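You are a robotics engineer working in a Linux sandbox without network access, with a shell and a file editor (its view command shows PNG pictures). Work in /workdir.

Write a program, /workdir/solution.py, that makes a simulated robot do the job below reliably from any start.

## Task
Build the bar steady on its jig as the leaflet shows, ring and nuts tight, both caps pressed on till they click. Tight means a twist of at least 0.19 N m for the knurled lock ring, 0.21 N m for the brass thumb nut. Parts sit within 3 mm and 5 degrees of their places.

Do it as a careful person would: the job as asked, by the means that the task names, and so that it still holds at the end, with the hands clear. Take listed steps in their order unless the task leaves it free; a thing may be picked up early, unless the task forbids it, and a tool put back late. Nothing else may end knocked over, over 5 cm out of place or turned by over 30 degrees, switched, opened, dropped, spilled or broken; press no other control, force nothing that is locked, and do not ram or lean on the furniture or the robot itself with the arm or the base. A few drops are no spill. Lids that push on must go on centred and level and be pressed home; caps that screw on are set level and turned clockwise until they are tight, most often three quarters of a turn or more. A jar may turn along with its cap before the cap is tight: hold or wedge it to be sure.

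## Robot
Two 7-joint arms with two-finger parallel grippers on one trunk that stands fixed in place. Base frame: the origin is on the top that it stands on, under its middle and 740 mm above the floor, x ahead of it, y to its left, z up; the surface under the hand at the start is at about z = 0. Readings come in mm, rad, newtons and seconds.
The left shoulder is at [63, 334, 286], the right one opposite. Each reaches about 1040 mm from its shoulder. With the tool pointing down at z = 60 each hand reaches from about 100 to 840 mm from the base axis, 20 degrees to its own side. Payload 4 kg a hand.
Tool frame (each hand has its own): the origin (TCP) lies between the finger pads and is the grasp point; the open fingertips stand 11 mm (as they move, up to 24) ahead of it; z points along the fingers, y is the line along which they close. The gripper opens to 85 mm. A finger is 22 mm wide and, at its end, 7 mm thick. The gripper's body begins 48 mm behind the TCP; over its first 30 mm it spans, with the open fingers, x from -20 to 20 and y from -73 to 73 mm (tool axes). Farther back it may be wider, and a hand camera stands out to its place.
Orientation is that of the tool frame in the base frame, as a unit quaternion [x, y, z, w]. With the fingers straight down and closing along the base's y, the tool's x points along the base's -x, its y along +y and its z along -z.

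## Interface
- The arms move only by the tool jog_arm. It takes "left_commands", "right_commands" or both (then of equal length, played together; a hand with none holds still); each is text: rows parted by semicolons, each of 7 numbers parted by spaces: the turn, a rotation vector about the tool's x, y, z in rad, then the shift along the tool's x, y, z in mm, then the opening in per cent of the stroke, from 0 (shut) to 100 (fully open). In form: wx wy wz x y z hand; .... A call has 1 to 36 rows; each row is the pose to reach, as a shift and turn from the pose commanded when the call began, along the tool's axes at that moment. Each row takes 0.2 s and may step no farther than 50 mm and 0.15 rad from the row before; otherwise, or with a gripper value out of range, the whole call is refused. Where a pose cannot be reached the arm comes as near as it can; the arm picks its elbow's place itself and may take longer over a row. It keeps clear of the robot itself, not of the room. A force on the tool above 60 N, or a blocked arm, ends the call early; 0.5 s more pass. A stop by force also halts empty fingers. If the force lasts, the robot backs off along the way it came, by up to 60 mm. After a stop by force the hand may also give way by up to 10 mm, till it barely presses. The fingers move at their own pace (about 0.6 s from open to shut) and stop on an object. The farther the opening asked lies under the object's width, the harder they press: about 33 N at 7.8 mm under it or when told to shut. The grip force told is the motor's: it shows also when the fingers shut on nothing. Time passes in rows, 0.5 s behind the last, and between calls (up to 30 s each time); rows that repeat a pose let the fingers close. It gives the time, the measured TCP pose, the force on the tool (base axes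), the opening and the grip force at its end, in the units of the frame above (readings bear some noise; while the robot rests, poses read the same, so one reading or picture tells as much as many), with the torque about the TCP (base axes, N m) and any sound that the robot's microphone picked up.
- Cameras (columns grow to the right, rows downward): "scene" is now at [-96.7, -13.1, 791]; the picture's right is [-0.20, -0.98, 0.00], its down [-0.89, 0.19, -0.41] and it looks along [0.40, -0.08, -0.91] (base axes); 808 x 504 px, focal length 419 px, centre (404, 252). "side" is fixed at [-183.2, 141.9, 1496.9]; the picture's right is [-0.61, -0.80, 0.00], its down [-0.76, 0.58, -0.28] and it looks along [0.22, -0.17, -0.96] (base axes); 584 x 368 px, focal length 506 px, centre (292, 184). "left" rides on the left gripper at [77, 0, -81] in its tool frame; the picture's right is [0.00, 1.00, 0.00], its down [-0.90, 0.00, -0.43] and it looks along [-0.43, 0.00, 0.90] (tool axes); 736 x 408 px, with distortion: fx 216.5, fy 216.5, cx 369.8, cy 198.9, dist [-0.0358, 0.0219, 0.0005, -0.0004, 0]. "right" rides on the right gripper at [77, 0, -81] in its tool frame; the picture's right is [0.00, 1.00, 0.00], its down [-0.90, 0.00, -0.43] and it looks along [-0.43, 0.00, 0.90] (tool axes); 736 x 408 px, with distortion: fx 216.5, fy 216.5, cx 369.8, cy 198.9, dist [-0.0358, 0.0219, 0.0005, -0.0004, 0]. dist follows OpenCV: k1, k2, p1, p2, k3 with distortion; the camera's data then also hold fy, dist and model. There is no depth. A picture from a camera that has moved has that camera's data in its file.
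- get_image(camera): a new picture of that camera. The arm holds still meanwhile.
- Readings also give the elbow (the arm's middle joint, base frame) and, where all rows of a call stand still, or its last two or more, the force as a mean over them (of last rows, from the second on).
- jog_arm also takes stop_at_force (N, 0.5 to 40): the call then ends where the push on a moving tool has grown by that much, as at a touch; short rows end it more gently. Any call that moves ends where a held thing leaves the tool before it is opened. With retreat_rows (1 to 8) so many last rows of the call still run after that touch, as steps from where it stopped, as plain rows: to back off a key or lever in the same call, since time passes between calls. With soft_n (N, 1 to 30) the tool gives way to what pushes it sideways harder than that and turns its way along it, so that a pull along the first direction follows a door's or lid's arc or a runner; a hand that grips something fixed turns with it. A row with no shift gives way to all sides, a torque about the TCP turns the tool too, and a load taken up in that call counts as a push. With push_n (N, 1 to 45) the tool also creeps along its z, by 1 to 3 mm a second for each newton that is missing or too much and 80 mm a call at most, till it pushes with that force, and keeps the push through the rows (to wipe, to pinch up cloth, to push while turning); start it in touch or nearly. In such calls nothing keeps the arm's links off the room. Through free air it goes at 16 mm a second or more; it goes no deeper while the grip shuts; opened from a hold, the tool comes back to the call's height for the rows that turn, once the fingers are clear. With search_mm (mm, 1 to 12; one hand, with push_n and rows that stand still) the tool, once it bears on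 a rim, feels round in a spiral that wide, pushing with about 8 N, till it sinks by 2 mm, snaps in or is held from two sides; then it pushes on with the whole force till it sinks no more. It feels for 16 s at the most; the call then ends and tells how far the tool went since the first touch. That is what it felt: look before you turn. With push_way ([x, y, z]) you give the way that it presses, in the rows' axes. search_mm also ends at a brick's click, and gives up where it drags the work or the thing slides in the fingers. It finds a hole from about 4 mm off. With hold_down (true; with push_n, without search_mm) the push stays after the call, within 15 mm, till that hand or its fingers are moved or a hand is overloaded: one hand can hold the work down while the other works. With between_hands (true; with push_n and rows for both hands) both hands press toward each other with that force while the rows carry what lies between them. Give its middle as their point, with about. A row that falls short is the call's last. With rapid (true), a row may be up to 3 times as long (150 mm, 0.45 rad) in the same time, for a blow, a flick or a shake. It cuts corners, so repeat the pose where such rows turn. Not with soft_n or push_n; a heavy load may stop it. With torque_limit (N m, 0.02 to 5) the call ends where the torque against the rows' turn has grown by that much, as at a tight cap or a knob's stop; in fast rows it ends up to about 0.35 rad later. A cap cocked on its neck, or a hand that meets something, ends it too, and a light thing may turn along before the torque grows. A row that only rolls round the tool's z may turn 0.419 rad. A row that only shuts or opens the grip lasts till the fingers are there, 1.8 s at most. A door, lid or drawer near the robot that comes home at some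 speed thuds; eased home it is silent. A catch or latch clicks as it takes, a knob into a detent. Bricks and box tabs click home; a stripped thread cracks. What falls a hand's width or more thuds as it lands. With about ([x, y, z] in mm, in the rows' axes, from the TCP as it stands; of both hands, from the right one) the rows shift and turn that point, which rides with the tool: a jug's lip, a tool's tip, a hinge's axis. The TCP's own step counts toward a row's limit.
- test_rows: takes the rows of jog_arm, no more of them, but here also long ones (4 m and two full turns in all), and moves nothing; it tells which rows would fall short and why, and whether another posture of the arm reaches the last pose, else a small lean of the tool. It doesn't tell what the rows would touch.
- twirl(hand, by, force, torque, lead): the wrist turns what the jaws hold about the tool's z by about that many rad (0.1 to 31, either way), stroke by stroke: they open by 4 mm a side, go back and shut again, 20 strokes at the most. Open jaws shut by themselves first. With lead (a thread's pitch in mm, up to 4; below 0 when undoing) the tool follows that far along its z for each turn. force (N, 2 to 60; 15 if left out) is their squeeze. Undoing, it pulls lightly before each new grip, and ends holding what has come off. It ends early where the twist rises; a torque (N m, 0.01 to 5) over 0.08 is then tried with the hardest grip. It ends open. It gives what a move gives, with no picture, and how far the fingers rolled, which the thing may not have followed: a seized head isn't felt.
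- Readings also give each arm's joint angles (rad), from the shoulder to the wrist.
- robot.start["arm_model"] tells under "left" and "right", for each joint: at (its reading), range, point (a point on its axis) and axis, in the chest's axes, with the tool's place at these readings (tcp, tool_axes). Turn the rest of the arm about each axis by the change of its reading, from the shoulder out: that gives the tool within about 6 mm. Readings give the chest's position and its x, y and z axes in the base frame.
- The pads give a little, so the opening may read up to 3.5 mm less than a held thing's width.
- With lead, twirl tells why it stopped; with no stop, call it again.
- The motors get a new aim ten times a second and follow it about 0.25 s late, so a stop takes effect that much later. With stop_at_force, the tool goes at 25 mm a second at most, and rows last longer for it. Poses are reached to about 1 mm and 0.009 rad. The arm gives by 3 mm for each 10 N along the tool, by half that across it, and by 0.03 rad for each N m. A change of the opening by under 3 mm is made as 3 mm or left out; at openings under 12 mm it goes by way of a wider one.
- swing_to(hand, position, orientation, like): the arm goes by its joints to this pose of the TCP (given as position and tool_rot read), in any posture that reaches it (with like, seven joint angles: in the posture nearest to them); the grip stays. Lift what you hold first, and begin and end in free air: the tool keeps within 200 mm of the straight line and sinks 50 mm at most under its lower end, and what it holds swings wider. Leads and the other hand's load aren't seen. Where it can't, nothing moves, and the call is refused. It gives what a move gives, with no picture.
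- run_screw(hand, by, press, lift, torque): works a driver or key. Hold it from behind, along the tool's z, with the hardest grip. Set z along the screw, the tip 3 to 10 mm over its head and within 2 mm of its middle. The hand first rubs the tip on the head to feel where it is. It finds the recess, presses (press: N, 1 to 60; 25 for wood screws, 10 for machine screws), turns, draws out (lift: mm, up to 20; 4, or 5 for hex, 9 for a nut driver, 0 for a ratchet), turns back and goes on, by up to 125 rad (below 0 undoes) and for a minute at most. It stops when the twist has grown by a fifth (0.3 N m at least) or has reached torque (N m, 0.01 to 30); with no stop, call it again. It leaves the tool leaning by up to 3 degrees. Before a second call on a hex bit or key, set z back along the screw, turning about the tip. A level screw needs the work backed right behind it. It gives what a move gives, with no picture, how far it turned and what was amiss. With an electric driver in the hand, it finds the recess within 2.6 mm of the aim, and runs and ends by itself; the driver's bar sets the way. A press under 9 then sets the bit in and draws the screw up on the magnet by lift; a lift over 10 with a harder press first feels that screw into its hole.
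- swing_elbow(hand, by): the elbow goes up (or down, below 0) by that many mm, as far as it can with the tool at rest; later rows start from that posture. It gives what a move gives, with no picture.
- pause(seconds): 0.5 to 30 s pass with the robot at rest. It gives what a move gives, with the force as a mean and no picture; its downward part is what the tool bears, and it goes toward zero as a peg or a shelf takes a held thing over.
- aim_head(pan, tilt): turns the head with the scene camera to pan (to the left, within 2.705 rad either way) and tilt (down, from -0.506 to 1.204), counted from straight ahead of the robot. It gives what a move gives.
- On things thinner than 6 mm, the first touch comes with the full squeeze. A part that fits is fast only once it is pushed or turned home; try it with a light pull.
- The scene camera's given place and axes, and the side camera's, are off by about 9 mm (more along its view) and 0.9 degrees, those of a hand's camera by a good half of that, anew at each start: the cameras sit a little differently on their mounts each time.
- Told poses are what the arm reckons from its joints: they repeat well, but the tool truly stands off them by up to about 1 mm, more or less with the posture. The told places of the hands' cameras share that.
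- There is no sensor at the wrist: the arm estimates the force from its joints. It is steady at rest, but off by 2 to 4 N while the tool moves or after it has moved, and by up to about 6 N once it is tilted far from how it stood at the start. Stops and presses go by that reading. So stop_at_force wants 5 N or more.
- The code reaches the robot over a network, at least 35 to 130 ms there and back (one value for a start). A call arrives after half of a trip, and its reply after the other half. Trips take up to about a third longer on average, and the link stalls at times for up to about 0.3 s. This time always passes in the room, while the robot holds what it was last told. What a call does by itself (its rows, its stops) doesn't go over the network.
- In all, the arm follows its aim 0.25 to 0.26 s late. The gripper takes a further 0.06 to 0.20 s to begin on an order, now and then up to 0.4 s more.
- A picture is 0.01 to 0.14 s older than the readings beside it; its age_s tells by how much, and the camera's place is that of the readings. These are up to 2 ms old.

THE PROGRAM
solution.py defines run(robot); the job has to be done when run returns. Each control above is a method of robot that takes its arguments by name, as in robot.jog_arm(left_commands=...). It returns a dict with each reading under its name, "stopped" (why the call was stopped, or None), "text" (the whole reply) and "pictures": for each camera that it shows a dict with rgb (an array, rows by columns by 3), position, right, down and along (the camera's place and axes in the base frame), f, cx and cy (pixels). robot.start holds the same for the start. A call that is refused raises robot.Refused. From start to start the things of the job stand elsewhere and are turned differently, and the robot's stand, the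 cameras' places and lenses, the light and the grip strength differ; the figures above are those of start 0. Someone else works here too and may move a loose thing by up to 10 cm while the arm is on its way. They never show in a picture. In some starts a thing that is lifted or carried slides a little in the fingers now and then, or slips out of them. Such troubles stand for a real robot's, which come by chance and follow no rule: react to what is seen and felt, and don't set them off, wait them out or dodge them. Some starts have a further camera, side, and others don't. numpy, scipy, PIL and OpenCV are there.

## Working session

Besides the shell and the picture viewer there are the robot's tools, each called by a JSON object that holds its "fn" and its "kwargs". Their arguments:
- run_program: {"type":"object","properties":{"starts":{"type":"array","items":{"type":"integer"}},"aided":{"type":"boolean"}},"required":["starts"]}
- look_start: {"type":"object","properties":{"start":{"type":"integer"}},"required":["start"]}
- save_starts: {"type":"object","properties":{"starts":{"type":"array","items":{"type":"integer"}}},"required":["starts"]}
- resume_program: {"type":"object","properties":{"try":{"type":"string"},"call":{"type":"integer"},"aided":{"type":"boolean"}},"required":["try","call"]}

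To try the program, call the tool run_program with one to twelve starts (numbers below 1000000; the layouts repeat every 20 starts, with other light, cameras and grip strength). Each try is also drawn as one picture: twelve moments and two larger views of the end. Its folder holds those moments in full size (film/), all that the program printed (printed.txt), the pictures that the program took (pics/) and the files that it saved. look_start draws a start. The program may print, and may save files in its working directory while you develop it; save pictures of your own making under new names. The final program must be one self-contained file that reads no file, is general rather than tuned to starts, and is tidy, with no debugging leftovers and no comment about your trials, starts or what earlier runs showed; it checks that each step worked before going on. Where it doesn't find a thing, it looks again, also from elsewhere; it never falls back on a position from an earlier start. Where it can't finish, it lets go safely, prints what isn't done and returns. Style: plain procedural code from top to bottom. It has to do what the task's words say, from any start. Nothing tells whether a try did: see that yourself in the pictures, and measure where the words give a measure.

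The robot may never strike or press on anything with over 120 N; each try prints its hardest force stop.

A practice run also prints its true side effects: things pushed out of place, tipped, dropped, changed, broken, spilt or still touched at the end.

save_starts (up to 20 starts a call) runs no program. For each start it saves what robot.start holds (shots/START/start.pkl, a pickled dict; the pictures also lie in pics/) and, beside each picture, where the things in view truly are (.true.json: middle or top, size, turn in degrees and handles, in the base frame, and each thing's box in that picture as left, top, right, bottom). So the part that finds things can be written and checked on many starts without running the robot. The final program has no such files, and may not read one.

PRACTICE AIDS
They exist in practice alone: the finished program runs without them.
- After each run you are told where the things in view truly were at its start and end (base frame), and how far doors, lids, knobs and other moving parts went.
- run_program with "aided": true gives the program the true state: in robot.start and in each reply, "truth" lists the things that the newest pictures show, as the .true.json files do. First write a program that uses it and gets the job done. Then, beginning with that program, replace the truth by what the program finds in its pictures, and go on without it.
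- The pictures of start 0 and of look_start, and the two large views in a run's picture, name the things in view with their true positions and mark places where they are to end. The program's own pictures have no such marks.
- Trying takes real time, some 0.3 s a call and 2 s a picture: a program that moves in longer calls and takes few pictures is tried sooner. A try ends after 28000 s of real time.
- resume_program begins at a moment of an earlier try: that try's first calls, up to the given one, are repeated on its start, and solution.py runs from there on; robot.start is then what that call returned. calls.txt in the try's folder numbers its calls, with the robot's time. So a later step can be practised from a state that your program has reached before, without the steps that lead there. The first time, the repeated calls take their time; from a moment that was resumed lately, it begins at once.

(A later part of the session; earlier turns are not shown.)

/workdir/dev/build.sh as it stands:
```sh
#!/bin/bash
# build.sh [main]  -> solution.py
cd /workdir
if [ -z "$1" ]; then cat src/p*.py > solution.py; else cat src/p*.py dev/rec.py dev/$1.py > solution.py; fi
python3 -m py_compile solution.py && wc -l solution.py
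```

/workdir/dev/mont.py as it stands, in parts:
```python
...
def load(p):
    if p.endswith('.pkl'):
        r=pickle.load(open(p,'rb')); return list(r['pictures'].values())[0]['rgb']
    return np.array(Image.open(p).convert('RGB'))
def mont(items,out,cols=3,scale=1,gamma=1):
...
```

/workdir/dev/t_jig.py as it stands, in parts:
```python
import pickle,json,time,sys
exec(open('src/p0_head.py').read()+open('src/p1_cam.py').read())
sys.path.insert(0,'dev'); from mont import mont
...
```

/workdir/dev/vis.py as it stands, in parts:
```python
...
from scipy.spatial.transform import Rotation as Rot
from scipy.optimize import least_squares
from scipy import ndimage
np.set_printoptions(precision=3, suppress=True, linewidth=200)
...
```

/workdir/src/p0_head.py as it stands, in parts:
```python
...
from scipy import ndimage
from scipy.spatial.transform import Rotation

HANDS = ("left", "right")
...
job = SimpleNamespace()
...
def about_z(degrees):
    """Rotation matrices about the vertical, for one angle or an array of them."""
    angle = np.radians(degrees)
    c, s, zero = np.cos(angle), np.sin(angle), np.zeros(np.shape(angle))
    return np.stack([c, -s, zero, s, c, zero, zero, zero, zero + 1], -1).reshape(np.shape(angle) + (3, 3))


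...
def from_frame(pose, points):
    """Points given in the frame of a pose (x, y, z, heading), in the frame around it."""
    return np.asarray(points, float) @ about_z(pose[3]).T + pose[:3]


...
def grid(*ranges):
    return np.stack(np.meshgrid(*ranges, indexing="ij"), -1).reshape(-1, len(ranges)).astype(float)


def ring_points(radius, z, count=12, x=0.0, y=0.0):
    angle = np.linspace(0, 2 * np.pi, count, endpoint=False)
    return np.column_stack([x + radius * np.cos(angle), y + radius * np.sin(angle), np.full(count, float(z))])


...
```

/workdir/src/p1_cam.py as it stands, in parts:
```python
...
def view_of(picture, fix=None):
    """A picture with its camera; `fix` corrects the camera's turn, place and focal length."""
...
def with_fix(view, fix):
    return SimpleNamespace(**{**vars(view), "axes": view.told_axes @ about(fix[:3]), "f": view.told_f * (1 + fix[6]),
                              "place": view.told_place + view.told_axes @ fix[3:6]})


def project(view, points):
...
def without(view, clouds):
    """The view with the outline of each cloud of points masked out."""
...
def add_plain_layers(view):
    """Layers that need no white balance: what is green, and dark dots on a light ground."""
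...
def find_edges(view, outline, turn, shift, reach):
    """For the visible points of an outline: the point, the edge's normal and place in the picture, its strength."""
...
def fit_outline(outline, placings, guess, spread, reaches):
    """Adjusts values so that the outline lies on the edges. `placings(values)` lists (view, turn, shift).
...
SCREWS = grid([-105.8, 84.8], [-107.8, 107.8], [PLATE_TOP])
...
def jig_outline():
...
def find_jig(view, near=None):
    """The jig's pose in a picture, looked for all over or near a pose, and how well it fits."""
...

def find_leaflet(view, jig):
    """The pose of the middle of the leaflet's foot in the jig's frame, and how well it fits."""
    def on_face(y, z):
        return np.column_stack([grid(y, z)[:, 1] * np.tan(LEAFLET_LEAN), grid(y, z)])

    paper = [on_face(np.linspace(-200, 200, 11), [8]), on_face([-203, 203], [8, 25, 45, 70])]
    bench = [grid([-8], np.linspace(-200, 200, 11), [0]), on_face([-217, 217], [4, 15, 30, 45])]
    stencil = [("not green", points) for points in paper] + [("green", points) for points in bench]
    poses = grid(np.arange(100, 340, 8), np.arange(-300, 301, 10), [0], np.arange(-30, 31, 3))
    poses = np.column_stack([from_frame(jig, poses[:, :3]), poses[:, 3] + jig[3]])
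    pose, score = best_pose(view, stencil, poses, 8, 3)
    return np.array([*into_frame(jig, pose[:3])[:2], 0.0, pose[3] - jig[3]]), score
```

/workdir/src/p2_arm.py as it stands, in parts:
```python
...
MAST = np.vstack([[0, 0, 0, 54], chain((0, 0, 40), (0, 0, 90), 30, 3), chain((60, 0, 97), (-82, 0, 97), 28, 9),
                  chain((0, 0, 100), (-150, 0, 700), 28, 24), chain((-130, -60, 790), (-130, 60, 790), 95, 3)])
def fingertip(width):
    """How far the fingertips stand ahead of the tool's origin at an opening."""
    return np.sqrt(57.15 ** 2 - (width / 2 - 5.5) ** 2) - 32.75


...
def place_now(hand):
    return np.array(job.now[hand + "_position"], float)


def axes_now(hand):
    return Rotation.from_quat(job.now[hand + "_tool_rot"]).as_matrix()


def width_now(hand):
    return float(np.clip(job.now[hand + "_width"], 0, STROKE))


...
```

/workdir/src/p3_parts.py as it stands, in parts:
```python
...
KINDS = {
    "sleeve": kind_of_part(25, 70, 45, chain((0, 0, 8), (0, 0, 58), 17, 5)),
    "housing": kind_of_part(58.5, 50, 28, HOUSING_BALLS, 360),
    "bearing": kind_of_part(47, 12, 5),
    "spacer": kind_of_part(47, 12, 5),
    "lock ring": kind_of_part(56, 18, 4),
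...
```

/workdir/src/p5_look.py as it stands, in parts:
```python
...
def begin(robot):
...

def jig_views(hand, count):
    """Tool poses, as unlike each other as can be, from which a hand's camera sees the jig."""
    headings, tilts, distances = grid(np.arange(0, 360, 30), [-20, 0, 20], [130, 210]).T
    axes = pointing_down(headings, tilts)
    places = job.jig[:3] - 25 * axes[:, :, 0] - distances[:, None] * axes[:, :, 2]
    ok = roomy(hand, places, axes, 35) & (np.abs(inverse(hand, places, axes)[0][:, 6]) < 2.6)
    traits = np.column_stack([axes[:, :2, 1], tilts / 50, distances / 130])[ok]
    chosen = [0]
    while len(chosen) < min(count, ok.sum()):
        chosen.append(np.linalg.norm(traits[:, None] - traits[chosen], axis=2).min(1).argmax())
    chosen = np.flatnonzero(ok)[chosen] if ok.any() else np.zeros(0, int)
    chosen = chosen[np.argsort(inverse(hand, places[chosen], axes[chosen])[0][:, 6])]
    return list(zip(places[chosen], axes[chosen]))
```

{"fn": "run_program", "kwargs": {"starts": [0,5,15,18], "aided": true}}

```text
start 0: the program ran to its end; ended at 181 s after 83 calls; force stops 0; side effects: none; picture: runs/017_start0/film.png
truly, at the start (base frame, mm): bronze sleeve middle [120.0, 193.0, 35.0], turned 140.0 degrees; blue steady housing middle [389.0, 260.0, 25.0], turned 105.0 degrees; ball bearing middle [118.0, 29.0, 6.0], turned -149.0 degrees; ball bearing middle [29.0, 85.0, 6.0], turned -5.0 degrees; black spacer ring middle [308.0, 93.0, 6.0], turned 25.0 degrees; short link middle [238.0, -361.0, 19.0], turned 14.0 degrees; short link middle [251.0, -416.0, 19.0], turned 14.0 degrees; short link middle [265.0, -471.0, 19.0], turned 14.0 degrees; knurled lock ring middle [125.0, -147.0, 9.0], turned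 95.0 degrees; brass thumb nut middle [308.0, -290.0, 8.0], turned -162.0 degrees; brass thumb nut middle [162.0, -251.0, 8.0], turned -123.0 degrees; brass thumb nut middle [466.0, -473.0, 8.0], turned 2.0 degrees; yellow dust cap middle [524.0, -431.0, 10.0], turned 34.0 degrees; red grease cap middle [454.0, -34.0, 8.0], turned -36.0 degrees; leaflet middle [589.0, -91.0, 133.0], turned -88.0 degrees; rusty tack plate middle [450.0, -980.0, 225.0], turned 0.0 degrees
truly, at the end (base frame, mm): bronze sleeve middle [120.0, 193.0, 35.0], turned 140.0 degrees; blue steady housing middle [389.0, 260.0, 25.0], turned 105.0 degrees; ball bearing middle [118.0, 29.0, 6.0], turned -149.0 degrees; ball bearing middle [29.0, 85.0, 6.0], turned -5.0 degrees; black spacer ring middle [308.0, 93.0, 6.0], turned 25.0 degrees; short link middle [238.0, -361.0, 19.0], turned 14.0 degrees; short link middle [251.0, -416.0, 19.0], turned 14.0 degrees; short link middle [265.0, -471.0, 19.0], turned 14.0 degrees; knurled lock ring middle [125.0, -147.0, 9.0], turned 95.0 degrees; brass thumb nut middle [308.0, -290.0, 8.0], turned -162.0 degrees; brass thumb nut middle [162.0, -251.0, 8.0], turned -123.0 degrees; brass thumb nut middle [466.0, -473.0, 8.0], turned 2.0 degrees; yellow dust cap middle [524.0, -431.0, 10.0], turned 34.0 degrees; red grease cap middle [454.0, -34.0, 8.0], turned -36.0 degrees; leaflet middle [589.0, -91.0, 133.0], turned -88.0 degrees; wooden link rest middle [251.0, -416.0, 8.0], turned 14.0 degrees
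nut [ 466. -473.    0.    2.] right 347.0 0.0 gap 27 ok
link [ 265. -471.   15.   14.] right 14.0 -15.0 gap 10 ok
yellow cap [ 524. -431.    0.   34.] right 349.0 0.0 gap 29 ok
link [ 251. -416.   15.   14.] right 14.0 -15.0 gap 10 ok
link [ 238. -361.   15.   14.] right 14.0 -15.0 gap 10 ok
bearing [ 118.   29.    0. -149.] right 151.0 15.0 gap 11 ok
bearing [29. 85.  0. -5.] right 100.0 -15.0 gap 13 ok
spacer [308.  93.   0.  25.] right 55.0 0.0 gap 41 ok
sleeve [120. 193.   0. 140.] right 440.0 15.0 gap 39 ok
housing [400.59 263.11   0.   195.  ] right 420.0 0.0 gap 89 ok
nut [ 308. -290.    0. -162.] left -72.0 0.0 gap 27 ok
nut [ 162. -251.    0. -123.] left -93.0 15.0 gap 23 ok
lock ring [ 125. -147.    0.   95.] left 275.0 0.0 gap 22 ok
red cap [454. -34.   0. -36.] left 189.0 0.0 gap 11 ok
time 180.5

start 5: the program ran to its end; ended at 184 s after 80 calls; force stops 0; side effects: none; picture: runs/017_start5/film.png
truly, at the start (base frame, mm): bronze sleeve middle [433.0, -192.0, 35.0], turned 130.0 degrees; blue steady housing middle [500.0, 137.0, 25.0], turned -33.0 degrees; ball bearing middle [122.0, -168.0, 6.0], turned 127.0 degrees; ball bearing middle [301.0, 4.0, 6.0], turned 110.0 degrees; black spacer ring middle [83.0, 144.0, 6.0], turned 140.0 degrees; short link middle [328.0, -428.0, 19.0], turned -19.0 degrees; short link middle [309.0, -482.0, 19.0], turned -19.0 degrees; short link middle [290.0, -536.0, 19.0], turned -19.0 degrees; knurled lock ring middle [171.0, -494.0, 9.0], turned -59.0 degrees; brass thumb nut middle [150.0, -316.0, 8.0], turned -148.0 degrees; brass thumb nut middle [217.0, -664.0, 8.0], turned 68.0 degrees; brass thumb nut middle [164.0, -394.0, 8.0], turned -46.0 degrees; yellow dust cap middle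 [422.0, -578.0, 10.0], turned -173.0 degrees; red grease cap middle [416.0, -426.0, 8.0], turned -148.0 degrees; leaflet middle [583.0, -261.0, 133.0], turned -86.0 degrees; wooden link rest middle [309.0, -482.0, 8.0], turned -19.0 degrees
truly, at the end (base frame, mm): bronze sleeve middle [433.0, -192.0, 35.0], turned 130.0 degrees; blue steady housing middle [500.0, 137.0, 25.0], turned -33.0 degrees; ball bearing middle [122.0, -168.0, 6.0], turned 127.0 degrees; ball bearing middle [301.0, 4.0, 6.0], turned 110.0 degrees; black spacer ring middle [83.0, 144.0, 6.0], turned 140.0 degrees; short link middle [328.0, -428.0, 19.0], turned -19.0 degrees; short link middle [309.0, -482.0, 19.0], turned -19.0 degrees; short link middle [290.0, -536.0, 19.0], turned -19.0 degrees; knurled lock ring middle [171.0, -494.0, 9.0], turned -59.0 degrees; brass thumb nut middle [150.0, -316.0, 8.0], turned -148.0 degrees; brass thumb nut middle [217.0, -664.0, 8.0], turned 68.0 degrees; brass thumb nut middle [164.0, -394.0, 8.0], turned -46.0 degrees; yellow dust cap middle [422.0, -578.0, 10.0], turned -173.0 degrees; red grease cap middle [416.0, -426.0, 8.0], turned -148.0 degrees; leaflet middle [583.0, -261.0, 133.0], turned -86.0 degrees
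nut [ 217. -664.    0.   68.] right 293.0 0.0 gap 69 ok
yellow cap [ 422. -578.    0. -173.] right -38.0 0.0 gap 52 ok
link [ 290. -536.   15.  -19.] right -19.0 0.0 gap 11 ok
lock ring [ 171. -494.    0.  -59.] right -59.0 -15.0 gap 32 ok
link [ 309. -482.   15.  -19.] right -19.0 0.0 gap 11 ok
link [ 328. -428.   15.  -19.] right -19.0 0.0 gap 11 ok
red cap [ 416. -426.    0. -148.] right -148.0 0.0 gap 25 ok
housing [493.46 126.94   0.    57.  ] right 402.0 0.0 gap 89 ok
spacer [ 83. 144.   0. 140.] right 455.0 0.0 gap 29 ok
nut [ 164. -394.    0.  -46.] left 224.0 15.0 gap 18 FALLS SHORT
nut [ 150. -316.    0. -148.] left -13.0 -15.0 gap 3 ok
sleeve [ 433. -192.    0.  130.] left 190.0 0.0 gap 20 ok
bearing [ 122. -168.    0.  127.] left 322.0 0.0 gap 23 ok
bearing [301.   4.   0. 110.] left 305.0 0.0 gap 68 ok
time 184.1

start 15: the program ran to its end; ended at 192 s after 80 calls; force stops 0; side effects: none; picture: runs/017_start15/film.png
truly, at the start (base frame, mm): bronze sleeve middle [268.0, 473.0, 35.0], turned -159.0 degrees; blue steady housing middle [235.0, 656.0, 25.0], turned 175.0 degrees; ball bearing middle [-19.0, 779.0, 6.0], turned 132.0 degrees; ball bearing middle [3.0, 211.0, 6.0], turned -4.0 degrees; black spacer ring middle [33.0, 427.0, 6.0], turned -32.0 degrees; short link middle [125.0, 59.0, 19.0], turned 24.0 degrees; short link middle [148.0, 7.0, 19.0], turned 24.0 degrees; short link middle [170.0, -45.0, 19.0], turned 24.0 degrees; knurled lock ring middle [-107.0, -45.0, 9.0], turned -157.0 degrees; brass thumb nut middle [309.0, -105.0, 8.0], turned -128.0 degrees; brass thumb nut middle [-41.0, 132.0, 8.0], turned -165.0 degrees; brass thumb nut middle [-64.0, -145.0, 8.0], turned -149.0 degrees; yellow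 dust cap middle [155.0, -131.0, 10.0], turned -116.0 degrees; red grease cap middle [79.0, 564.0, 8.0], turned 23.0 degrees; leaflet middle [439.0, 335.0, 133.0], turned -95.0 degrees; wooden link rest middle [148.0, 7.0, 8.0], turned 24.0 degrees
truly, at the end (base frame, mm): bronze sleeve middle [268.0, 473.0, 35.0], turned -159.0 degrees; blue steady housing middle [235.0, 656.0, 25.0], turned 175.0 degrees; ball bearing middle [-19.0, 779.0, 6.0], turned 132.0 degrees; ball bearing middle [3.0, 211.0, 6.0], turned -4.0 degrees; black spacer ring middle [33.0, 427.0, 6.0], turned -32.0 degrees; short link middle [125.0, 59.0, 19.0], turned 24.0 degrees; short link middle [148.0, 7.0, 19.0], turned 24.0 degrees; short link middle [170.0, -45.0, 19.0], turned 24.0 degrees; knurled lock ring middle [-107.0, -45.0, 9.0], turned -157.0 degrees; brass thumb nut middle [309.0, -105.0, 8.0], turned -128.0 degrees; brass thumb nut middle [-41.0, 132.0, 8.0], turned -165.0 degrees; brass thumb nut middle [-64.0, -145.0, 8.0], turned -149.0 degrees; yellow dust cap middle [155.0, -131.0, 10.0], turned -116.0 degrees; red grease cap middle [79.0, 564.0, 8.0], turned 23.0 degrees; rusty tack plate middle [300.0, -630.0, 225.0], turned 0.0 degrees; top tool cabinet drawer middle [261.0, -800.0, 132.0], slid to 0.0 (shut 0.0, open 375.0)
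truly, parts that move: top tool cabinet drawer slides from 0 (shut) to 375 (open) mm: 0 at the start, 0 to 0 on the way, 0 at the end
nut [ 309. -105.    0. -128.] right 37.0 0.0 gap 69 ok
link [170. -45.  15.  24.] right 24.0 0.0 gap 10 ok
lock ring [-107.  -45.    0. -157.] right -112.0 -30.0 gap 25 ok
link [148.   7.  15.  24.] right 24.0 0.0 gap 8 ok
link [125.  59.  15.  24.] right 24.0 0.0 gap 7 ok
nut [ -41.  132.    0. -165.] right 165.0 15.0 gap 27 ok
bearing [  3. 211.   0.  -4.] right 161.0 15.0 gap 8 ok
nut [ -64. -145.    0. -149.] left 181.0 15.0 gap 46 ok
yellow cap [ 155. -131.    0. -116.] left -71.0 0.0 gap 49 ok
spacer [ 33. 427.   0. -32.] left 88.0 -30.0 gap 38 ok
sleeve [ 268.  473.    0. -159.] left 36.0 0.0 gap 48 ok
red cap [ 79. 564.   0.  23.] left 83.0 -15.0 gap 68 ok
housing [236.05 667.95   0.   265.  ] left 430.0 0.0 gap 89 ok
bearing [-19. 779.   0. 132.] left 222.0 0.0 gap 22 ok
time 192.2

start 18: the program ran to its end; ended at 135 s after 69 calls; force stops 0; side effects: none; picture: runs/017_start18/film.png
truly, at the start (base frame, mm): bronze sleeve middle [-4.0, 585.0, 35.0], turned 27.0 degrees; blue steady housing middle [129.0, 489.0, 25.0], turned 108.0 degrees; ball bearing middle [333.0, 246.0, 6.0], turned 59.0 degrees; ball bearing middle [207.0, 345.0, 6.0], turned 82.0 degrees; black spacer ring middle [139.0, 686.0, 6.0], turned -98.0 degrees; short link middle [248.0, -2.0, 19.0], turned -34.0 degrees; short link middle [216.0, -49.0, 19.0], turned -34.0 degrees; short link middle [184.0, -97.0, 19.0], turned -34.0 degrees; knurled lock ring middle [-16.0, 91.0, 9.0], turned -97.0 degrees; brass thumb nut middle [148.0, -219.0, 8.0], turned 156.0 degrees; brass thumb nut middle [-25.0, -164.0, 8.0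], turned -24.0 degrees; brass thumb nut middle [339.0, -138.0, 8.0], turned -153.0 degrees; yellow dust cap middle [83.0, -84.0, 10.0], turned -53.0 degrees; red grease cap middle [277.0, 542.0, 8.0], turned 56.0 degrees; leaflet middle [490.0, 113.0, 133.0], turned -87.0 degrees; wooden link rest middle [216.0, -49.0, 8.0], turned -34.0 degrees
truly, at the end (base frame, mm): bronze sleeve middle [-4.0, 585.0, 35.0], turned 27.0 degrees; blue steady housing middle [129.0, 489.0, 25.0], turned 108.0 degrees; ball bearing middle [333.0, 246.0, 6.0], turned 59.0 degrees; ball bearing middle [207.0, 345.0, 6.0], turned 82.0 degrees; black spacer ring middle [139.0, 686.0, 6.0], turned -98.0 degrees; short link middle [248.0, -2.0, 19.0], turned -34.0 degrees; short link middle [216.0, -49.0, 19.0], turned -34.0 degrees; short link middle [184.0, -97.0, 19.0], turned -34.0 degrees; knurled lock ring middle [-16.0, 91.0, 9.0], turned -97.0 degrees; brass thumb nut middle [148.0, -219.0, 8.0], turned 156.0 degrees; brass thumb nut middle [-25.0, -164.0, 8.0], turned -24.0 degrees; brass thumb nut middle [339.0, -138.0, 8.0], turned -153.0 degrees; yellow dust cap middle [83.0, -84.0, 10.0], turned -53.0 degrees; red grease cap middle [277.0, 542.0, 8.0], turned 56.0 degrees; rusty tack plate middle [350.0, -680.0, 225.0], turned 0.0 degrees
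truly, parts that move: top tool cabinet drawer slides from 0 (shut) to 375 (open) mm: 0 at the start, 0 to 0 on the way, 0 at the end
lock ring [-16.  91.   0. -97.] right 98.0 -15.0 gap 19 ok
bearing [333. 246.   0.  59.] right 179.0 0.0 gap 9 ok
nut [ 148. -219.    0.  156.] left 276.0 15.0 gap 39 ok
nut [ -25. -164.    0.  -24.] left 261.0 0.0 gap 20 ok
nut [ 339. -138.    0. -153.] left -63.0 0.0 gap 36 ok
link [184. -97.  15. -34.] left -34.0 0.0 gap 11 ok
yellow cap [ 83. -84.   0. -53.] left 247.0 0.0 gap 15 ok
link [216. -49.  15. -34.] left -34.0 0.0 gap 10 ok
link [248.  -2.  15. -34.] left -34.0 0.0 gap 10 ok
bearing [207. 345.   0.  82.] left 82.0 -42.0 gap 10 ok
housing [140.41 492.71   0.   198.  ] left 423.0 -15.0 gap 86 ok
red cap [277. 542.   0.  56.] left 401.0 0.0 gap 64 ok
sleeve [ -4. 585.   0.  27.] left 102.0 0.0 gap 109 ok
spacer [139. 686.   0. -98.] left 82.0 0.0 gap 36 ok
time 135.3
```

```bash
cd /workdir; head -30 runs/017_start5/log.txt | cut -c1-230; grep -h "short" runs/017_start5/log.txt | cut -c1-400; cat runs/017_*/log.txt | grep -o "dj [0-9.]* dp [0-9.]*" | sort | tail -12; cat runs/017_*/log.txt | grep -o "dp [0-9.]*" | sort -k2 -n | tail -4
```

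```text
1 swing_to {'hand': 'left'} l t3.6 [534.7, 147.1, 363.2] F[1.0, -2.0, -0.9] M[0.45, 0.22, -0.14] w85.3 g0 j[ 0.27  0.62 -0.08  0.83 -0.06  1.84  1.61] dj 0.02 dp 0.3 [2.1]
2 swing_to {'hand': 'left'} l t6.4 [434.9, 578.5, 418.3] F[2.2, -1.3, 0.1] M[0.42, 0.3, 0.09] w85.3 g0 j[-0.58  0.34  0.01  1.09 -0.    1.71  1.25] dj 0.01 dp 0.4 [2.0]
3 swing_to {'hand': 'left'} l t10.8 [-5.1, 571.2, 399.9] F[1.0, 1.7, 0.0] M[-0.07, 0.23, -0.01] w85.3 g0 j[-1.77 -0.16  0.06  1.7   0.01  1.59 -0.01] dj 0.07 dp 0.4 [3.1]
4 swing_to {'hand': 'right'} r t18.4 [-65.5, -546.5, 400.0] F[1.7, -1.6, -1.6] M[0.23, 0.35, -0.03] w85.3 g0 j[-2.12 -0.15 -0.01  1.7  -0.01  1.59  0.02] dj 0.02 dp 0.3 [4.9]
5 aim_head {'pan': -1.0, 'tilt': 1.15} r t19.9 [-65.4, -546.6, 399.8] F[1.7, -1.5, -1.6] M[0.23, 0.35, -0.04] w85.3 g0 j[-2.12 -0.15 -0.01  1.7  -0.01  1.59  0.02] [1.1]
6 aim_head {'pan': 0, 'tilt': 1.15} r t21.6 [-65.4, -546.6, 399.8] F[1.7, -1.5, -1.6] M[0.23, 0.35, -0.03] w85.3 g0 j[-2.12 -0.15 -0.01  1.7  -0.01  1.59  0.02] [1.1]
7 aim_head {'pan': 1.0, 'tilt': 1.15} r t23.3 [-65.4, -546.6, 399.8] F[1.7, -1.5, -1.6] M[0.22, 0.35, -0.03] w85.3 g0 j[-2.12 -0.15 -0.01  1.7  -0.01  1.59  0.02] [0.8]
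8 swing_to {'hand': 'left'} l t26.8 [338.3, 575.0, 353.7] F[-0.3, 0.7, -0.3] M[-0.02, -0.05, -0.07] w85.3 g0 j[-0.78  0.06  0.    1.65 -0.07  1.32 -0.91] dj 0.03 dp 0.8 [2.3]
9 swing_to {'hand': 'left'} l t29.9 [514.7, 231.6, 347.2] F[0.8, 0.5, 1.4] M[0.21, 0.22, 0.04] w85.3 g0 j[ 0.12  0.22 -0.01  1.51 -0.13  1.22 -1.73] dj 0.03 dp 0.9 [2.5]
10 swing_to {'hand': 'left'} l t32.9 [294.3, -175.4, 205.7] F[0.4, -0.5, 0.4] M[0.26, 0.15, 0.1] w85.3 g0 j[ 1.05  0.48  0.02  1.64 -0.26  0.74 -2.44] dj 0.02 dp 0.3 [2.1]
11 get_image {'camera': 'left'} p004 jig [1.9]
12 swing_to {'hand': 'left'} l t38.0 [315.4, -224.3, 130.5] F[0.7, -2.2, 0.9] M[0.54, -0.05, -0.12] w85.3 g0 j[ 0.99  1.02 -0.02  0.82 -0.27  1.5  -0.95] dj 0.02 dp 0.5 [3.5]
13 get_image {'camera': 'left'} p005 jig [2.0]
14 swing_to {'hand': 'left'} l t41.6 [246.3, -141.0, 188.9] F[0.2, -0.5, -0.4] M[0.17, 0.16, 0.13] w85.3 g0 j[ 1.2   0.38 -0.04  1.87  0.15  0.55 -0.3 ] dj 0.04 dp 0.6 [2.2]
15 get_image {'camera': 'left'} p006 jig [0.8]
16 swing_to {'hand': 'left'} l t48.6 [376.3, -176.3, 189.1] F[2.3, -0.1, -1.1] M[0.08, 0.41, -0.05] w85.3 g0 j[ 0.81  0.83 -0.05  1.03 -0.31  1.36  1.85] dj 0.05 dp 0.7 [3.4]
17 get_image {'camera': 'left'} p007 jig [0.9]
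18 swing_to {'hand': 'left'} l t50.6 [377.2, -176.5, 320.3] F[1.2, -0.8, -0.5] M[0.26, 0.1, -0.07] w85.3 g0 j[ 0.83  0.78 -0.03  0.7  -0.33  1.72  1.73] dj 0.03 dp 0.4 [0.9]
19 swing_to {'hand': 'left'} l t54.6 [465.8, 491.2, 363.9] F[0.0, -0.9, 0.3] M[0.29, -0.05, 0.09] w85.3 g0 j[-0.5   0.32  0.    1.31 -0.17  1.56  0.92] dj 0.00 dp 0.3 [2.2]
20 swing_to {'hand': 'left'} l t58.7 [-5.1, 571.5, 400.4] F[0.7, -0.4, -0.6] M[0.31, 0.3, 0.15] w85.3 g0 j[-1.77 -0.15  0.06  1.7   0.    1.6  -0.  ] dj 0.06 dp 0.4 [2.1]
21 swing_to {'hand': 'right'} r t63.9 [254.2, -483.2, 282.6] F[1.8, -1.4, 0.2] M[0.05, 0.09, 0.08] w85.3 g0 j[-0.5  -0.08 -0.08  2.04  0.21  1.24 -1.03] dj 0.08 dp 0.5 [2.5]
22 swing_to {'hand': 'right'} r t69.0 [211.5, -175.9, 188.4] F[2.2, 1.5, 1.5] M[-0.28, 0.33, -0.22] w85.3 g0 j[ 0.87  0.01 -0.41  2.37  0.45  0.9  -2.11] dj 0.41 dp 0.6 [2.9]
23 get_image {'camera': 'right'} p008 jig [1.5]
24 swing_to {'hand': 'right'} r t73.2 [294.2, -245.0, 130.4] F[-0.2, -0.5, -1.5] M[0.09, 0.11, 0.04] w85.3 g0 j[-0.1   0.21  0.    2.44 -0.62  0.63 -0.94] dj 0.01 dp 0.4 [2.7]
25 get_image {'camera': 'right'} p009 jig [0.8]
26 swing_to {'hand': 'right'} r t83.2 [294.5, -319.0, 189.0] F[2.3, 0.1, -1.4] M[0.19, 0.56, 0.26] w85.3 g0 j[-0.46  0.09 -0.08  2.29 -0.39  0.95  2.21] dj 0.08 dp 0.3 [4.6]
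27 get_image {'camera': 'right'} p010 jig [1.0]
28 swing_to {'hand': 'right'} r t85.1 [294.1, -291.7, 113.5] F[2.1, -0.7, -2.2] M[0.33, 0.52, 0.26] w85.3 g0 j[-0.35  0.28 -0.07  2.44 -0.58  0.61  2.37] dj 0.07 dp 0.3 [1.1]
29 get_image {'camera': 'right'} p011 jig [0.7]
30 swing_to {'hand': 'right'} r t86.7 [293.8, -291.6, 172.7] F[2.2, -0.6, -2.1] M[0.48, 0.45, -0.05] w85.3 g0 j[-0.33  0.1  -0.04  2.34 -0.45  0.85  2.19] dj 0.04 dp 0.4 [1.0]
67 test_rows {} left hand would fall short: row 3 (row 3: the arm would meet the robot's body; short by 12.0 mm and 0.0 rad; no clear posture reaches the last pose from here; it does with the tool turned by [-0.175,  [0.2]
dj 0.09 dp 0.6
dj 0.09 dp 0.6
dj 0.10 dp 0.4
dj 0.12 dp 0.2
dj 0.12 dp 0.6
dj 0.14 dp 0.7
dj 0.15 dp 0.2
dj 0.19 dp 0.3
dj 0.20 dp 0.5
dj 0.23 dp 0.6
dj 0.41 dp 0.6
dj 0.41 dp 0.6
dp 0.9
dp 1.0
dp 1.0
dp 1.0
```

View /workdir/runs/017_start15/film.png

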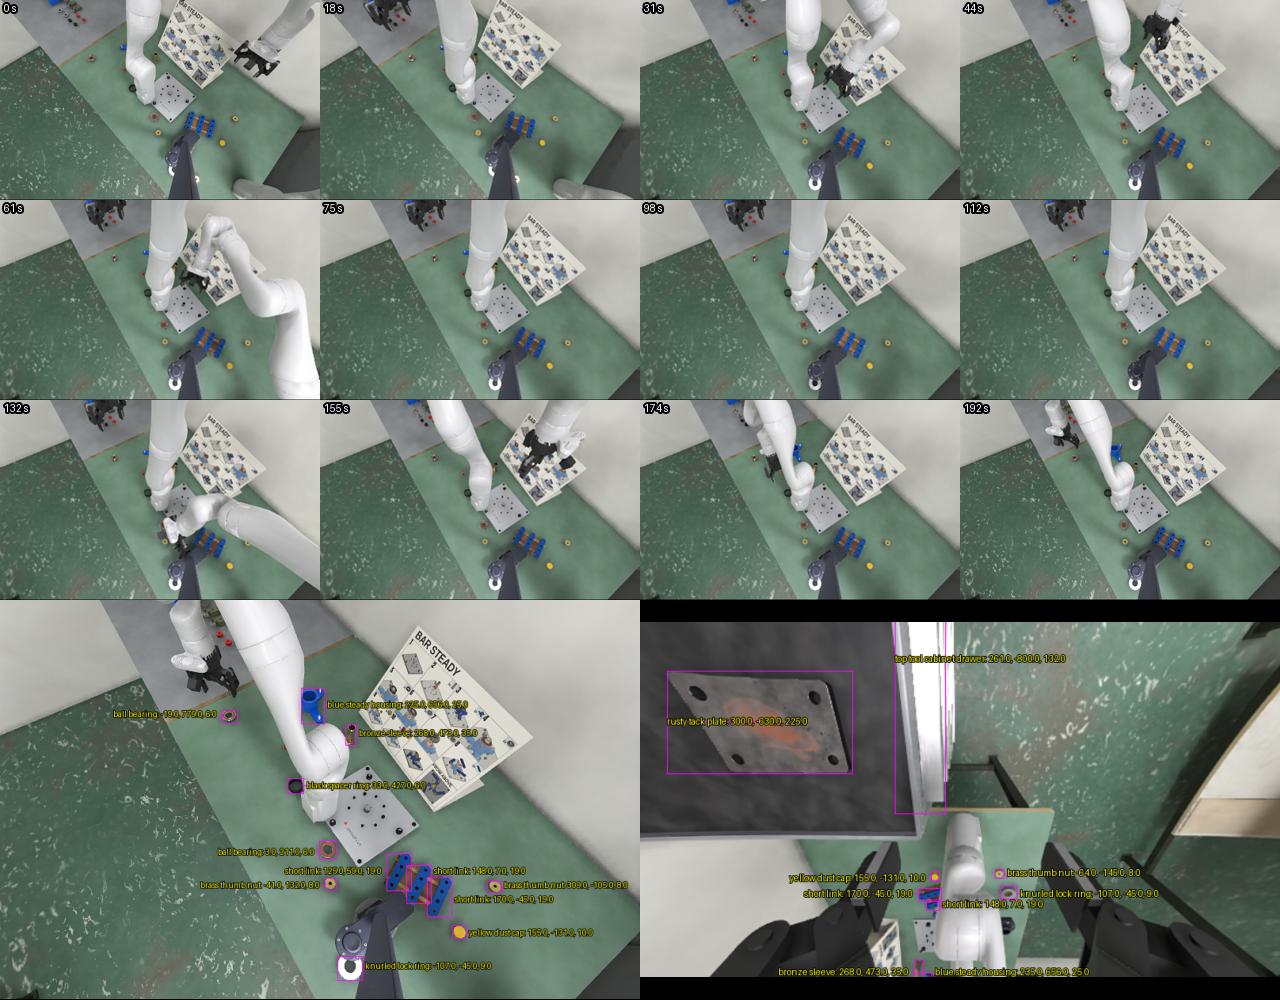

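```bash
cd /workdir && cat > dev/lib.py <<'EOF'
import pickle,json,time,sys,glob,os
exec(''.join(open(f).read() for f in sorted(glob.glob('/workdir/src/p*.py'))))
exec(open('/workdir/dev/rec.py').read())
sys.path.insert(0,'/workdir/dev'); from mont import mont
def loadp(f):
    d=pickle.load(open(f,'rb')); d['pic']['rgb']=cv2.imdecode(d['pic']['png'],1); d['file']=f; return d
def allp(pat,tag=''):
    out=[]
    for f in sorted(glob.glob(pat)):
        d=pickle.load(open(f,'rb'))
        if d['tag'].startswith(tag): out.append(loadp(f))
    return out
def crop(im,c,r=60,k=2):
    x,y=int(c[0]),int(c[1]); p=cv2.copyMakeBorder(im,r,r,r,r,cv2.BORDER_CONSTANT)
    x=np.clip(x,0,im.shape[1]-1); y=np.clip(y,0,im.shape[0]-1)
    return cv2.resize(p[y:y+2*r,x:x+2*r],None,fx=k,fy=k,interpolation=cv2.INTER_CUBIC)
EOF
cat > tmp/v1.py <<'EOF'
exec(open('dev/lib.py').read())
ims=[]
for s in (0,5,15,18):
    D=allp(f'runs/017_start{s}/p*.pkl','near')
    for k in KINDS:
        d=[d for d in D if d['tag']=='near '+k][0]
        ims.append(crop(d['pic']['rgb'],(370,180),80 if k in('housing','link') else 40,1 if k in('housing','link') else 2))
mont(ims,'tmp/a.png',cols=9)
EOF
python3 tmp/v1.py
```

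```text
(no output)
```

View /workdir/tmp/a.png

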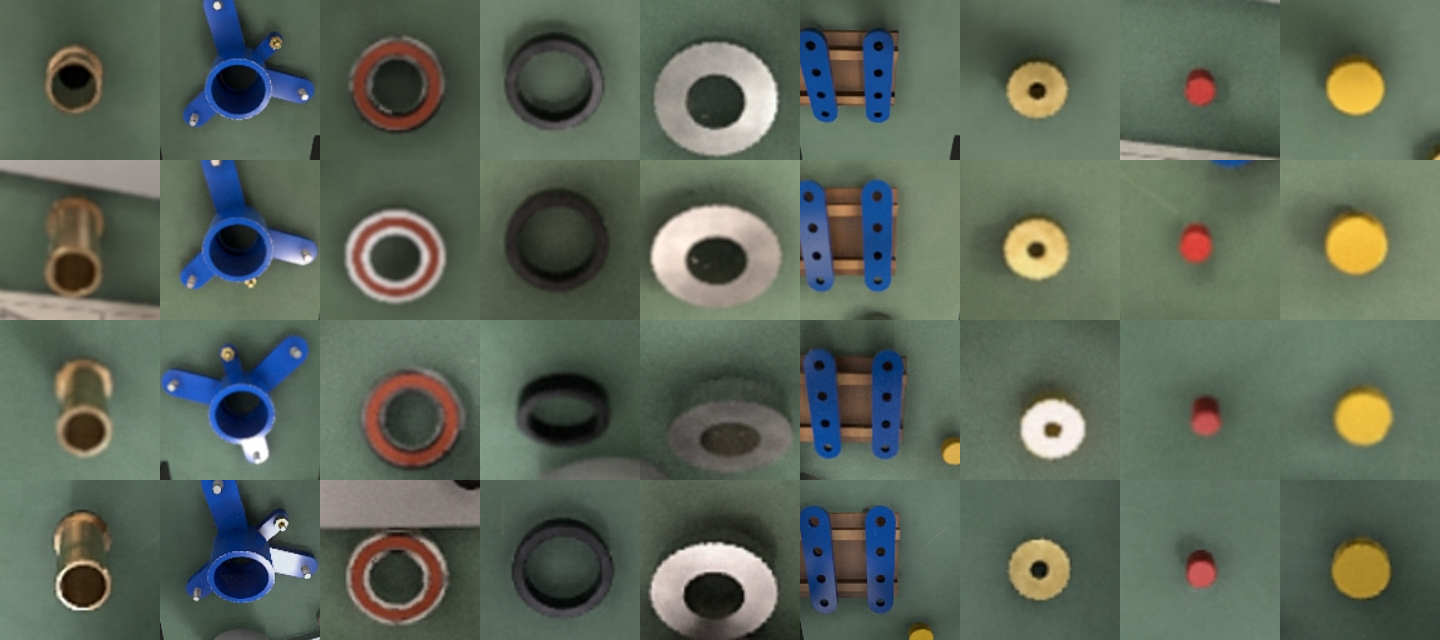

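```bash
cd /workdir && python3 - <<'EOF'
p=open('src/p1_cam.py').read()
p=p.replace('''def find_leaflet(view, jig):''','''def fit_camera(views, poses):
    """The fix of a hand's camera that makes its views of the jig agree, the jig's pose, and the fit's share."""
    def placings(values):
        return [(with_fix(view, values[:7]), about_z(values[10]), values[7:10]) for view in views]

    def misfit(values):
        misses = [project(fixed, SCREWS @ turn.T + shift) - project(view, from_frame(pose, SCREWS))
                  for (fixed, turn, shift), view, pose in zip(placings(values), views, poses)]
        return np.concatenate([np.ravel(misses), (values - guess) / spread])

    guess = np.array([*np.zeros(7), *np.mean(poses, 0) * [1, 1, 0, 1]])
    spread = np.array([0.012, 0.012, 0.012, 6, 6, 6, 0.004, 20, 20, 0.2, 3])
    values = least_squares(misfit, guess, x_scale=spread).x
    values, share = fit_outline(jig_outline(), placings, values, spread, (3, 2, 1.5, 1.5))
    return values[:7], values[7:], share


def find_leaflet(view, jig):''')
open('src/p1_cam.py','w').write(p)
p=open('src/p0_head.py').read()
p=p.replace("from scipy.spatial","from scipy.optimize import least_squares\nfrom scipy.spatial")
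open('src/p0_head.py','w').write(p)
p=open('src/p5_look.py').read()
p=p.replace('''def jig_views(hand, count):''','''def own_hand(hand):
    """Clouds of points that outline the fingers and the palm of a hand."""
    half, tip = width_now(hand) / 2, fingertip(width_now(hand))
    finger = np.vstack([grid([-12, 12], [half - 1, half + 9], [tip + 1, tip - 38]), grid([-14, 14], [half + 18], [tip - 38])])
    knuckle = np.vstack([grid([-15, 15], [half - 1, half + 18], [tip - 34]), grid([-20, 20], [0, 0.46 * half + 52], [-52])])
    clouds = [finger, knuckle, finger * [1, -1, 1], knuckle * [1, -1, 1], grid([-22, 22], [-45, 45], [-42, -52])]
    return [cloud @ axes_now(hand).T + place_now(hand) for cloud in clouds]


def jig_views(hand, count):''')
open('src/p5_look.py','w').write(p)
EOF
cat >> dev/lib.py <<'EOF'
def setup(d):
    s=int(d['file'].split('start')[1].split('/')[0])
    st=pickle.load(open(f'/workdir/shots/{s%20}/start.pkl','rb'))
    if not hasattr(job,'arms'): begin(SimpleNamespace(start=st))
    job.now=d['now']; job.jig=d['jig']; job.leaflet=d['leaflet']
def mkview(d,fix=None):
    setup(d); v=view_of(d['pic'],fix); add_plain_layers(v)
    return without(v,own_hand(d['cam'])) if d['cam'] in HANDS else v
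def calib(run,show=False):
    out={}
    for h in HANDS:
        D=[d for d in allp(run+'/p*.pkl','jig') if d['cam']==h]
        V=[mkview(d) for d in D]; R=[find_jig(v,d['jig']) for v,d in zip(V,D)]
        ok=[k for k,r in enumerate(R) if r[1]>0.5]
        if not ok: continue
        fix,jig,share=fit_camera([V[k] for k in ok],[R[k][0] for k in ok]); out[h]=(fix,jig)
        if show: print(run,h,np.array([r[1] for r in R]),'fix',np.degrees(fix[:3]),fix[3:6],'%.4f'%fix[6],'jig',jig,'%.2f'%share)
    return out
EOF
cat > tmp/v2.py <<'EOF'
exec(open('dev/lib.py').read())
C={}
for s in (0,5,15,18):
    t=time.time(); C[s]=calib(f'runs/017_start{s}',True); print(time.time()-t)
pickle.dump(C,open('tmp/cal17.pkl','wb'))
ims=[]
for s,k in ((0,1),(5,2),(15,1),(18,5)):
    d=allp(f'runs/017_start{s}/p*.pkl','jig')[k]; fix,jig=C[s][d['cam']]
    v=mkview(d,fix); im=d['pic']['rgb'].copy(); im[~v.free]=im[~v.free]//2+np.array([60,0,0],np.uint8)
    P,N,F,S=find_edges(v,jig_outline(),about_z(jig[3]),jig[:3],1.5)
    for p in project(v,from_frame(jig,P)): cv2.circle(im,(int(round(p[0])),int(round(p[1]))),0,(255,255,0),-1)
    for b in MAST:
        z=(b[:3]-v.place)@v.axes[:,2]
        if z>30: c=project(v,b[:3]); cv2.circle(im,(int(c[0]),int(c[1])),int(v.f*b[3]/z),(0,255,255),1)
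    ims.append(im)
mont(ims,'tmp/a.png',cols=2)
EOF
python3 tmp/v2.py
```

```text
runs/017_start0 left [1.   1.   0.99 1.  ] fix [-0.14  0.48 -0.31] [-0.98  0.25 -2.46] 0.0036 jig [ 310.62 -103.83    0.2     0.32] 0.95
runs/017_start0 right [1.   0.99 1.   1.  ] fix [-0.49  0.08 -0.46] [ 1.93  0.84 -3.59] 0.0014 jig [ 311.92 -104.6     0.08    0.09] 0.95
0.45969724655151367
runs/017_start5 left [0.99 0.99 1.   1.  ] fix [-0.5  -0.24 -0.19] [ 3.01 -3.34 -1.91] 0.0036 jig [ 311.6  -205.34    0.05   -0.14] 0.92
runs/017_start5 right [0.99 0.98 0.99 1.  ] fix [-0.14 -0.29  0.06] [2.18 2.14 8.09] 0.0026 jig [ 312.38 -205.01   -0.07   -0.2 ] 0.97
0.4662482738494873
runs/017_start15 left [0.94 0.91 0.92 0.93] fix [ 0.09 -0.07 -0.21] [-2.89 -2.03 -6.25] 0.0018 jig [162.24 245.22  -0.     0.18] 0.79
runs/017_start15 right [0.89] fix [-0.05  0.27  0.02] [-0.1  -0.76  7.67] 0.0012 jig [161.92 252.5    0.01  -0.32] 0.91
0.32613062858581543
runs/017_start18 left [0.98 0.98 0.98 1.  ] fix [ 0.07  0.2  -0.12] [-1.9   0.79  1.46] 0.0011 jig [212.07 194.84   0.03   0.1 ] 0.98
0.24980449676513672Traceback (most recent call last):
  File "/workdir/tmp/v2.py", line 8, in <module>
    d=allp(f'runs/017_start{s}/p*.pkl','jig')[k]; fix,jig=C[s][d['cam']]
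      ~~~~~~~~~~~~~~~~~~~~~~~~~~~~~~~~~~~~~~~^^^
IndexError: list index out of range
```

View /workdir/tmp/a.png

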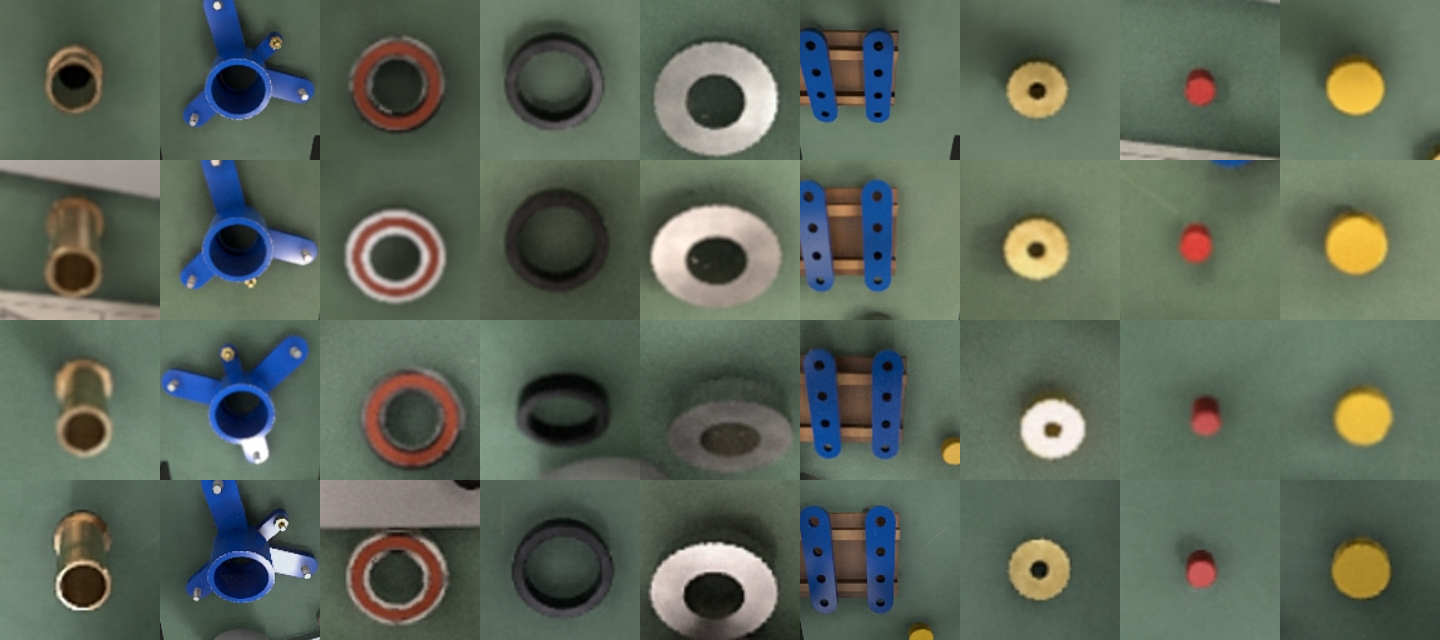

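```bash
cd /workdir && sed -i 's/(15,1),(18,5)/(15,1),(18,2)/' tmp/v2.py && python3 tmp/v2.py >/dev/null
```

```text
(no output)
```

View /workdir/tmp/a.png

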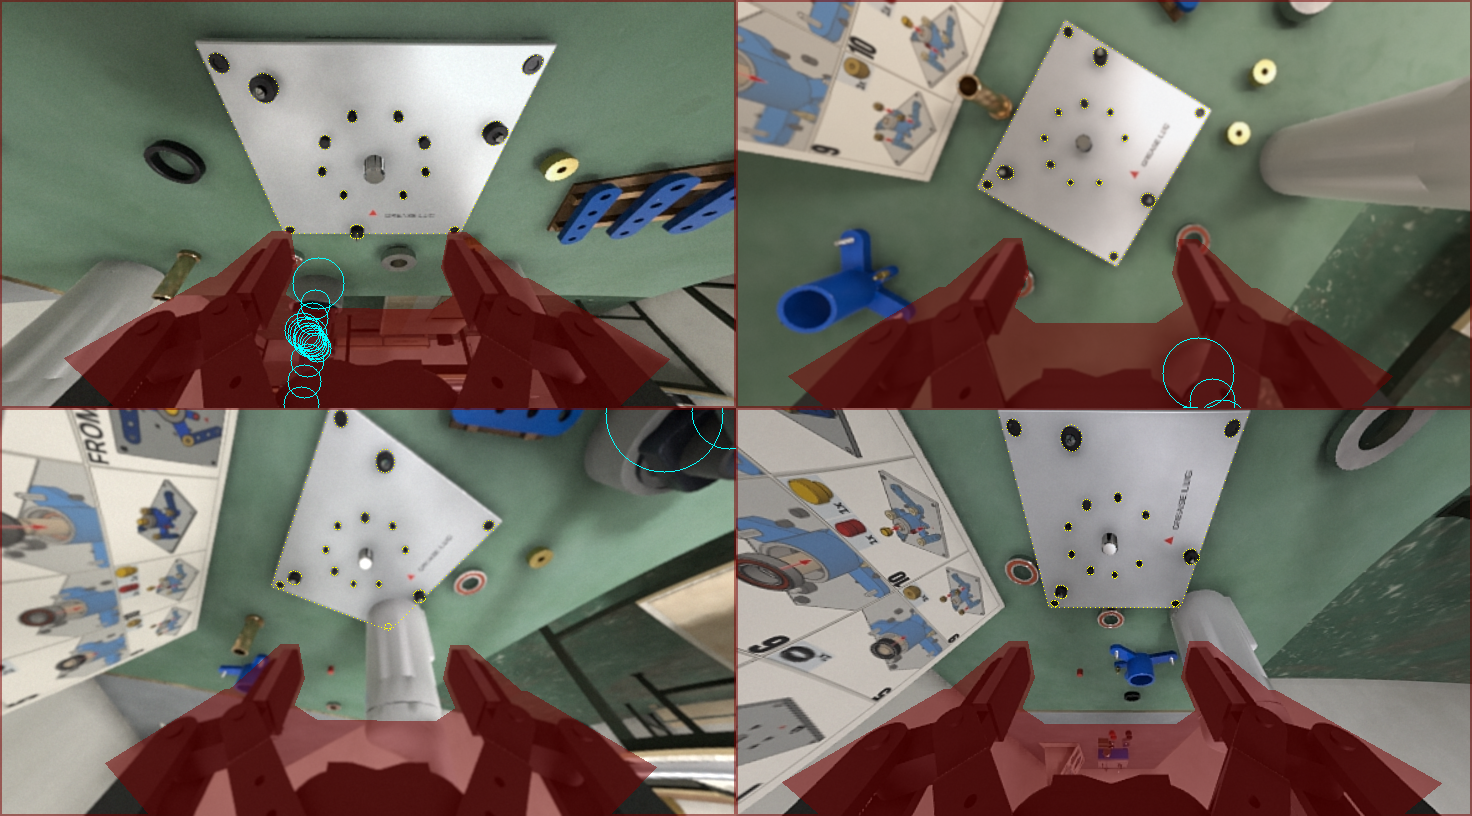

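```bash
cd /workdir && cat > tmp/v3.py <<'EOF'
exec(open('dev/lib.py').read())
C=pickle.load(open('tmp/cal17.pkl','rb'))
ims=[]
D=allp('runs/017_start15/p*.pkl')
for d in D:
    if d['cam'] not in HANDS or d['tag']=='start': continue
    fix,jig=C[15]['left']; v=mkview(d,fix if d['cam']=='left' else None)
    c=project(v,np.array([75.,300,15]))
    if 0<c[0]<736 and 0<c[1]<260 and np.linalg.norm(v.place-[75,300,15])<420:
        im=d['pic']['rgb'].copy()
        for p in project(v,ring_points(46,0,40,60,330)): cv2.circle(im,(int(round(p[0])),int(round(p[1]))),0,(255,0,0),-1)
        for p in project(v,from_frame(jig,grid(np.linspace(57.5,82.5,2),np.linspace(-13,94,30),[22])@about_z(120).T)): cv2.circle(im,(int(round(p[0])),int(round(p[1]))),0,(0,0,255),-1)
        ims.append(crop(im,c,75,3)); print(d['file'],d['tag'],v.place)
mont(ims[:6],'tmp/a.png',cols=3)
EOF
python3 tmp/v3.py
```

```text
runs/017_start15/p004.pkl jig [280.49 244.69 183.82]
runs/017_start15/p005.pkl jig [233.75 109.15 259.22]
runs/017_start15/p006.pkl jig [156.89 114.82 184.02]
runs/017_start15/p007.pkl jig [ 78.73 106.57 259.14]
runs/017_start15/p008.pkl jig [174.4 253.4 217.5]
runs/017_start15/p012.pkl near link [218.4  38.1 210.6]
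runs/017_start15/p013.pkl near link [194.8  90.2 211.8]
runs/017_start15/p014.pkl near nut [-64.1 138.6 213.3]
runs/017_start15/p015.pkl near bearing [-19.9 219.  211.9]
runs/017_start15/p018.pkl near spacer [ 35.61 595.89 137.87]
```

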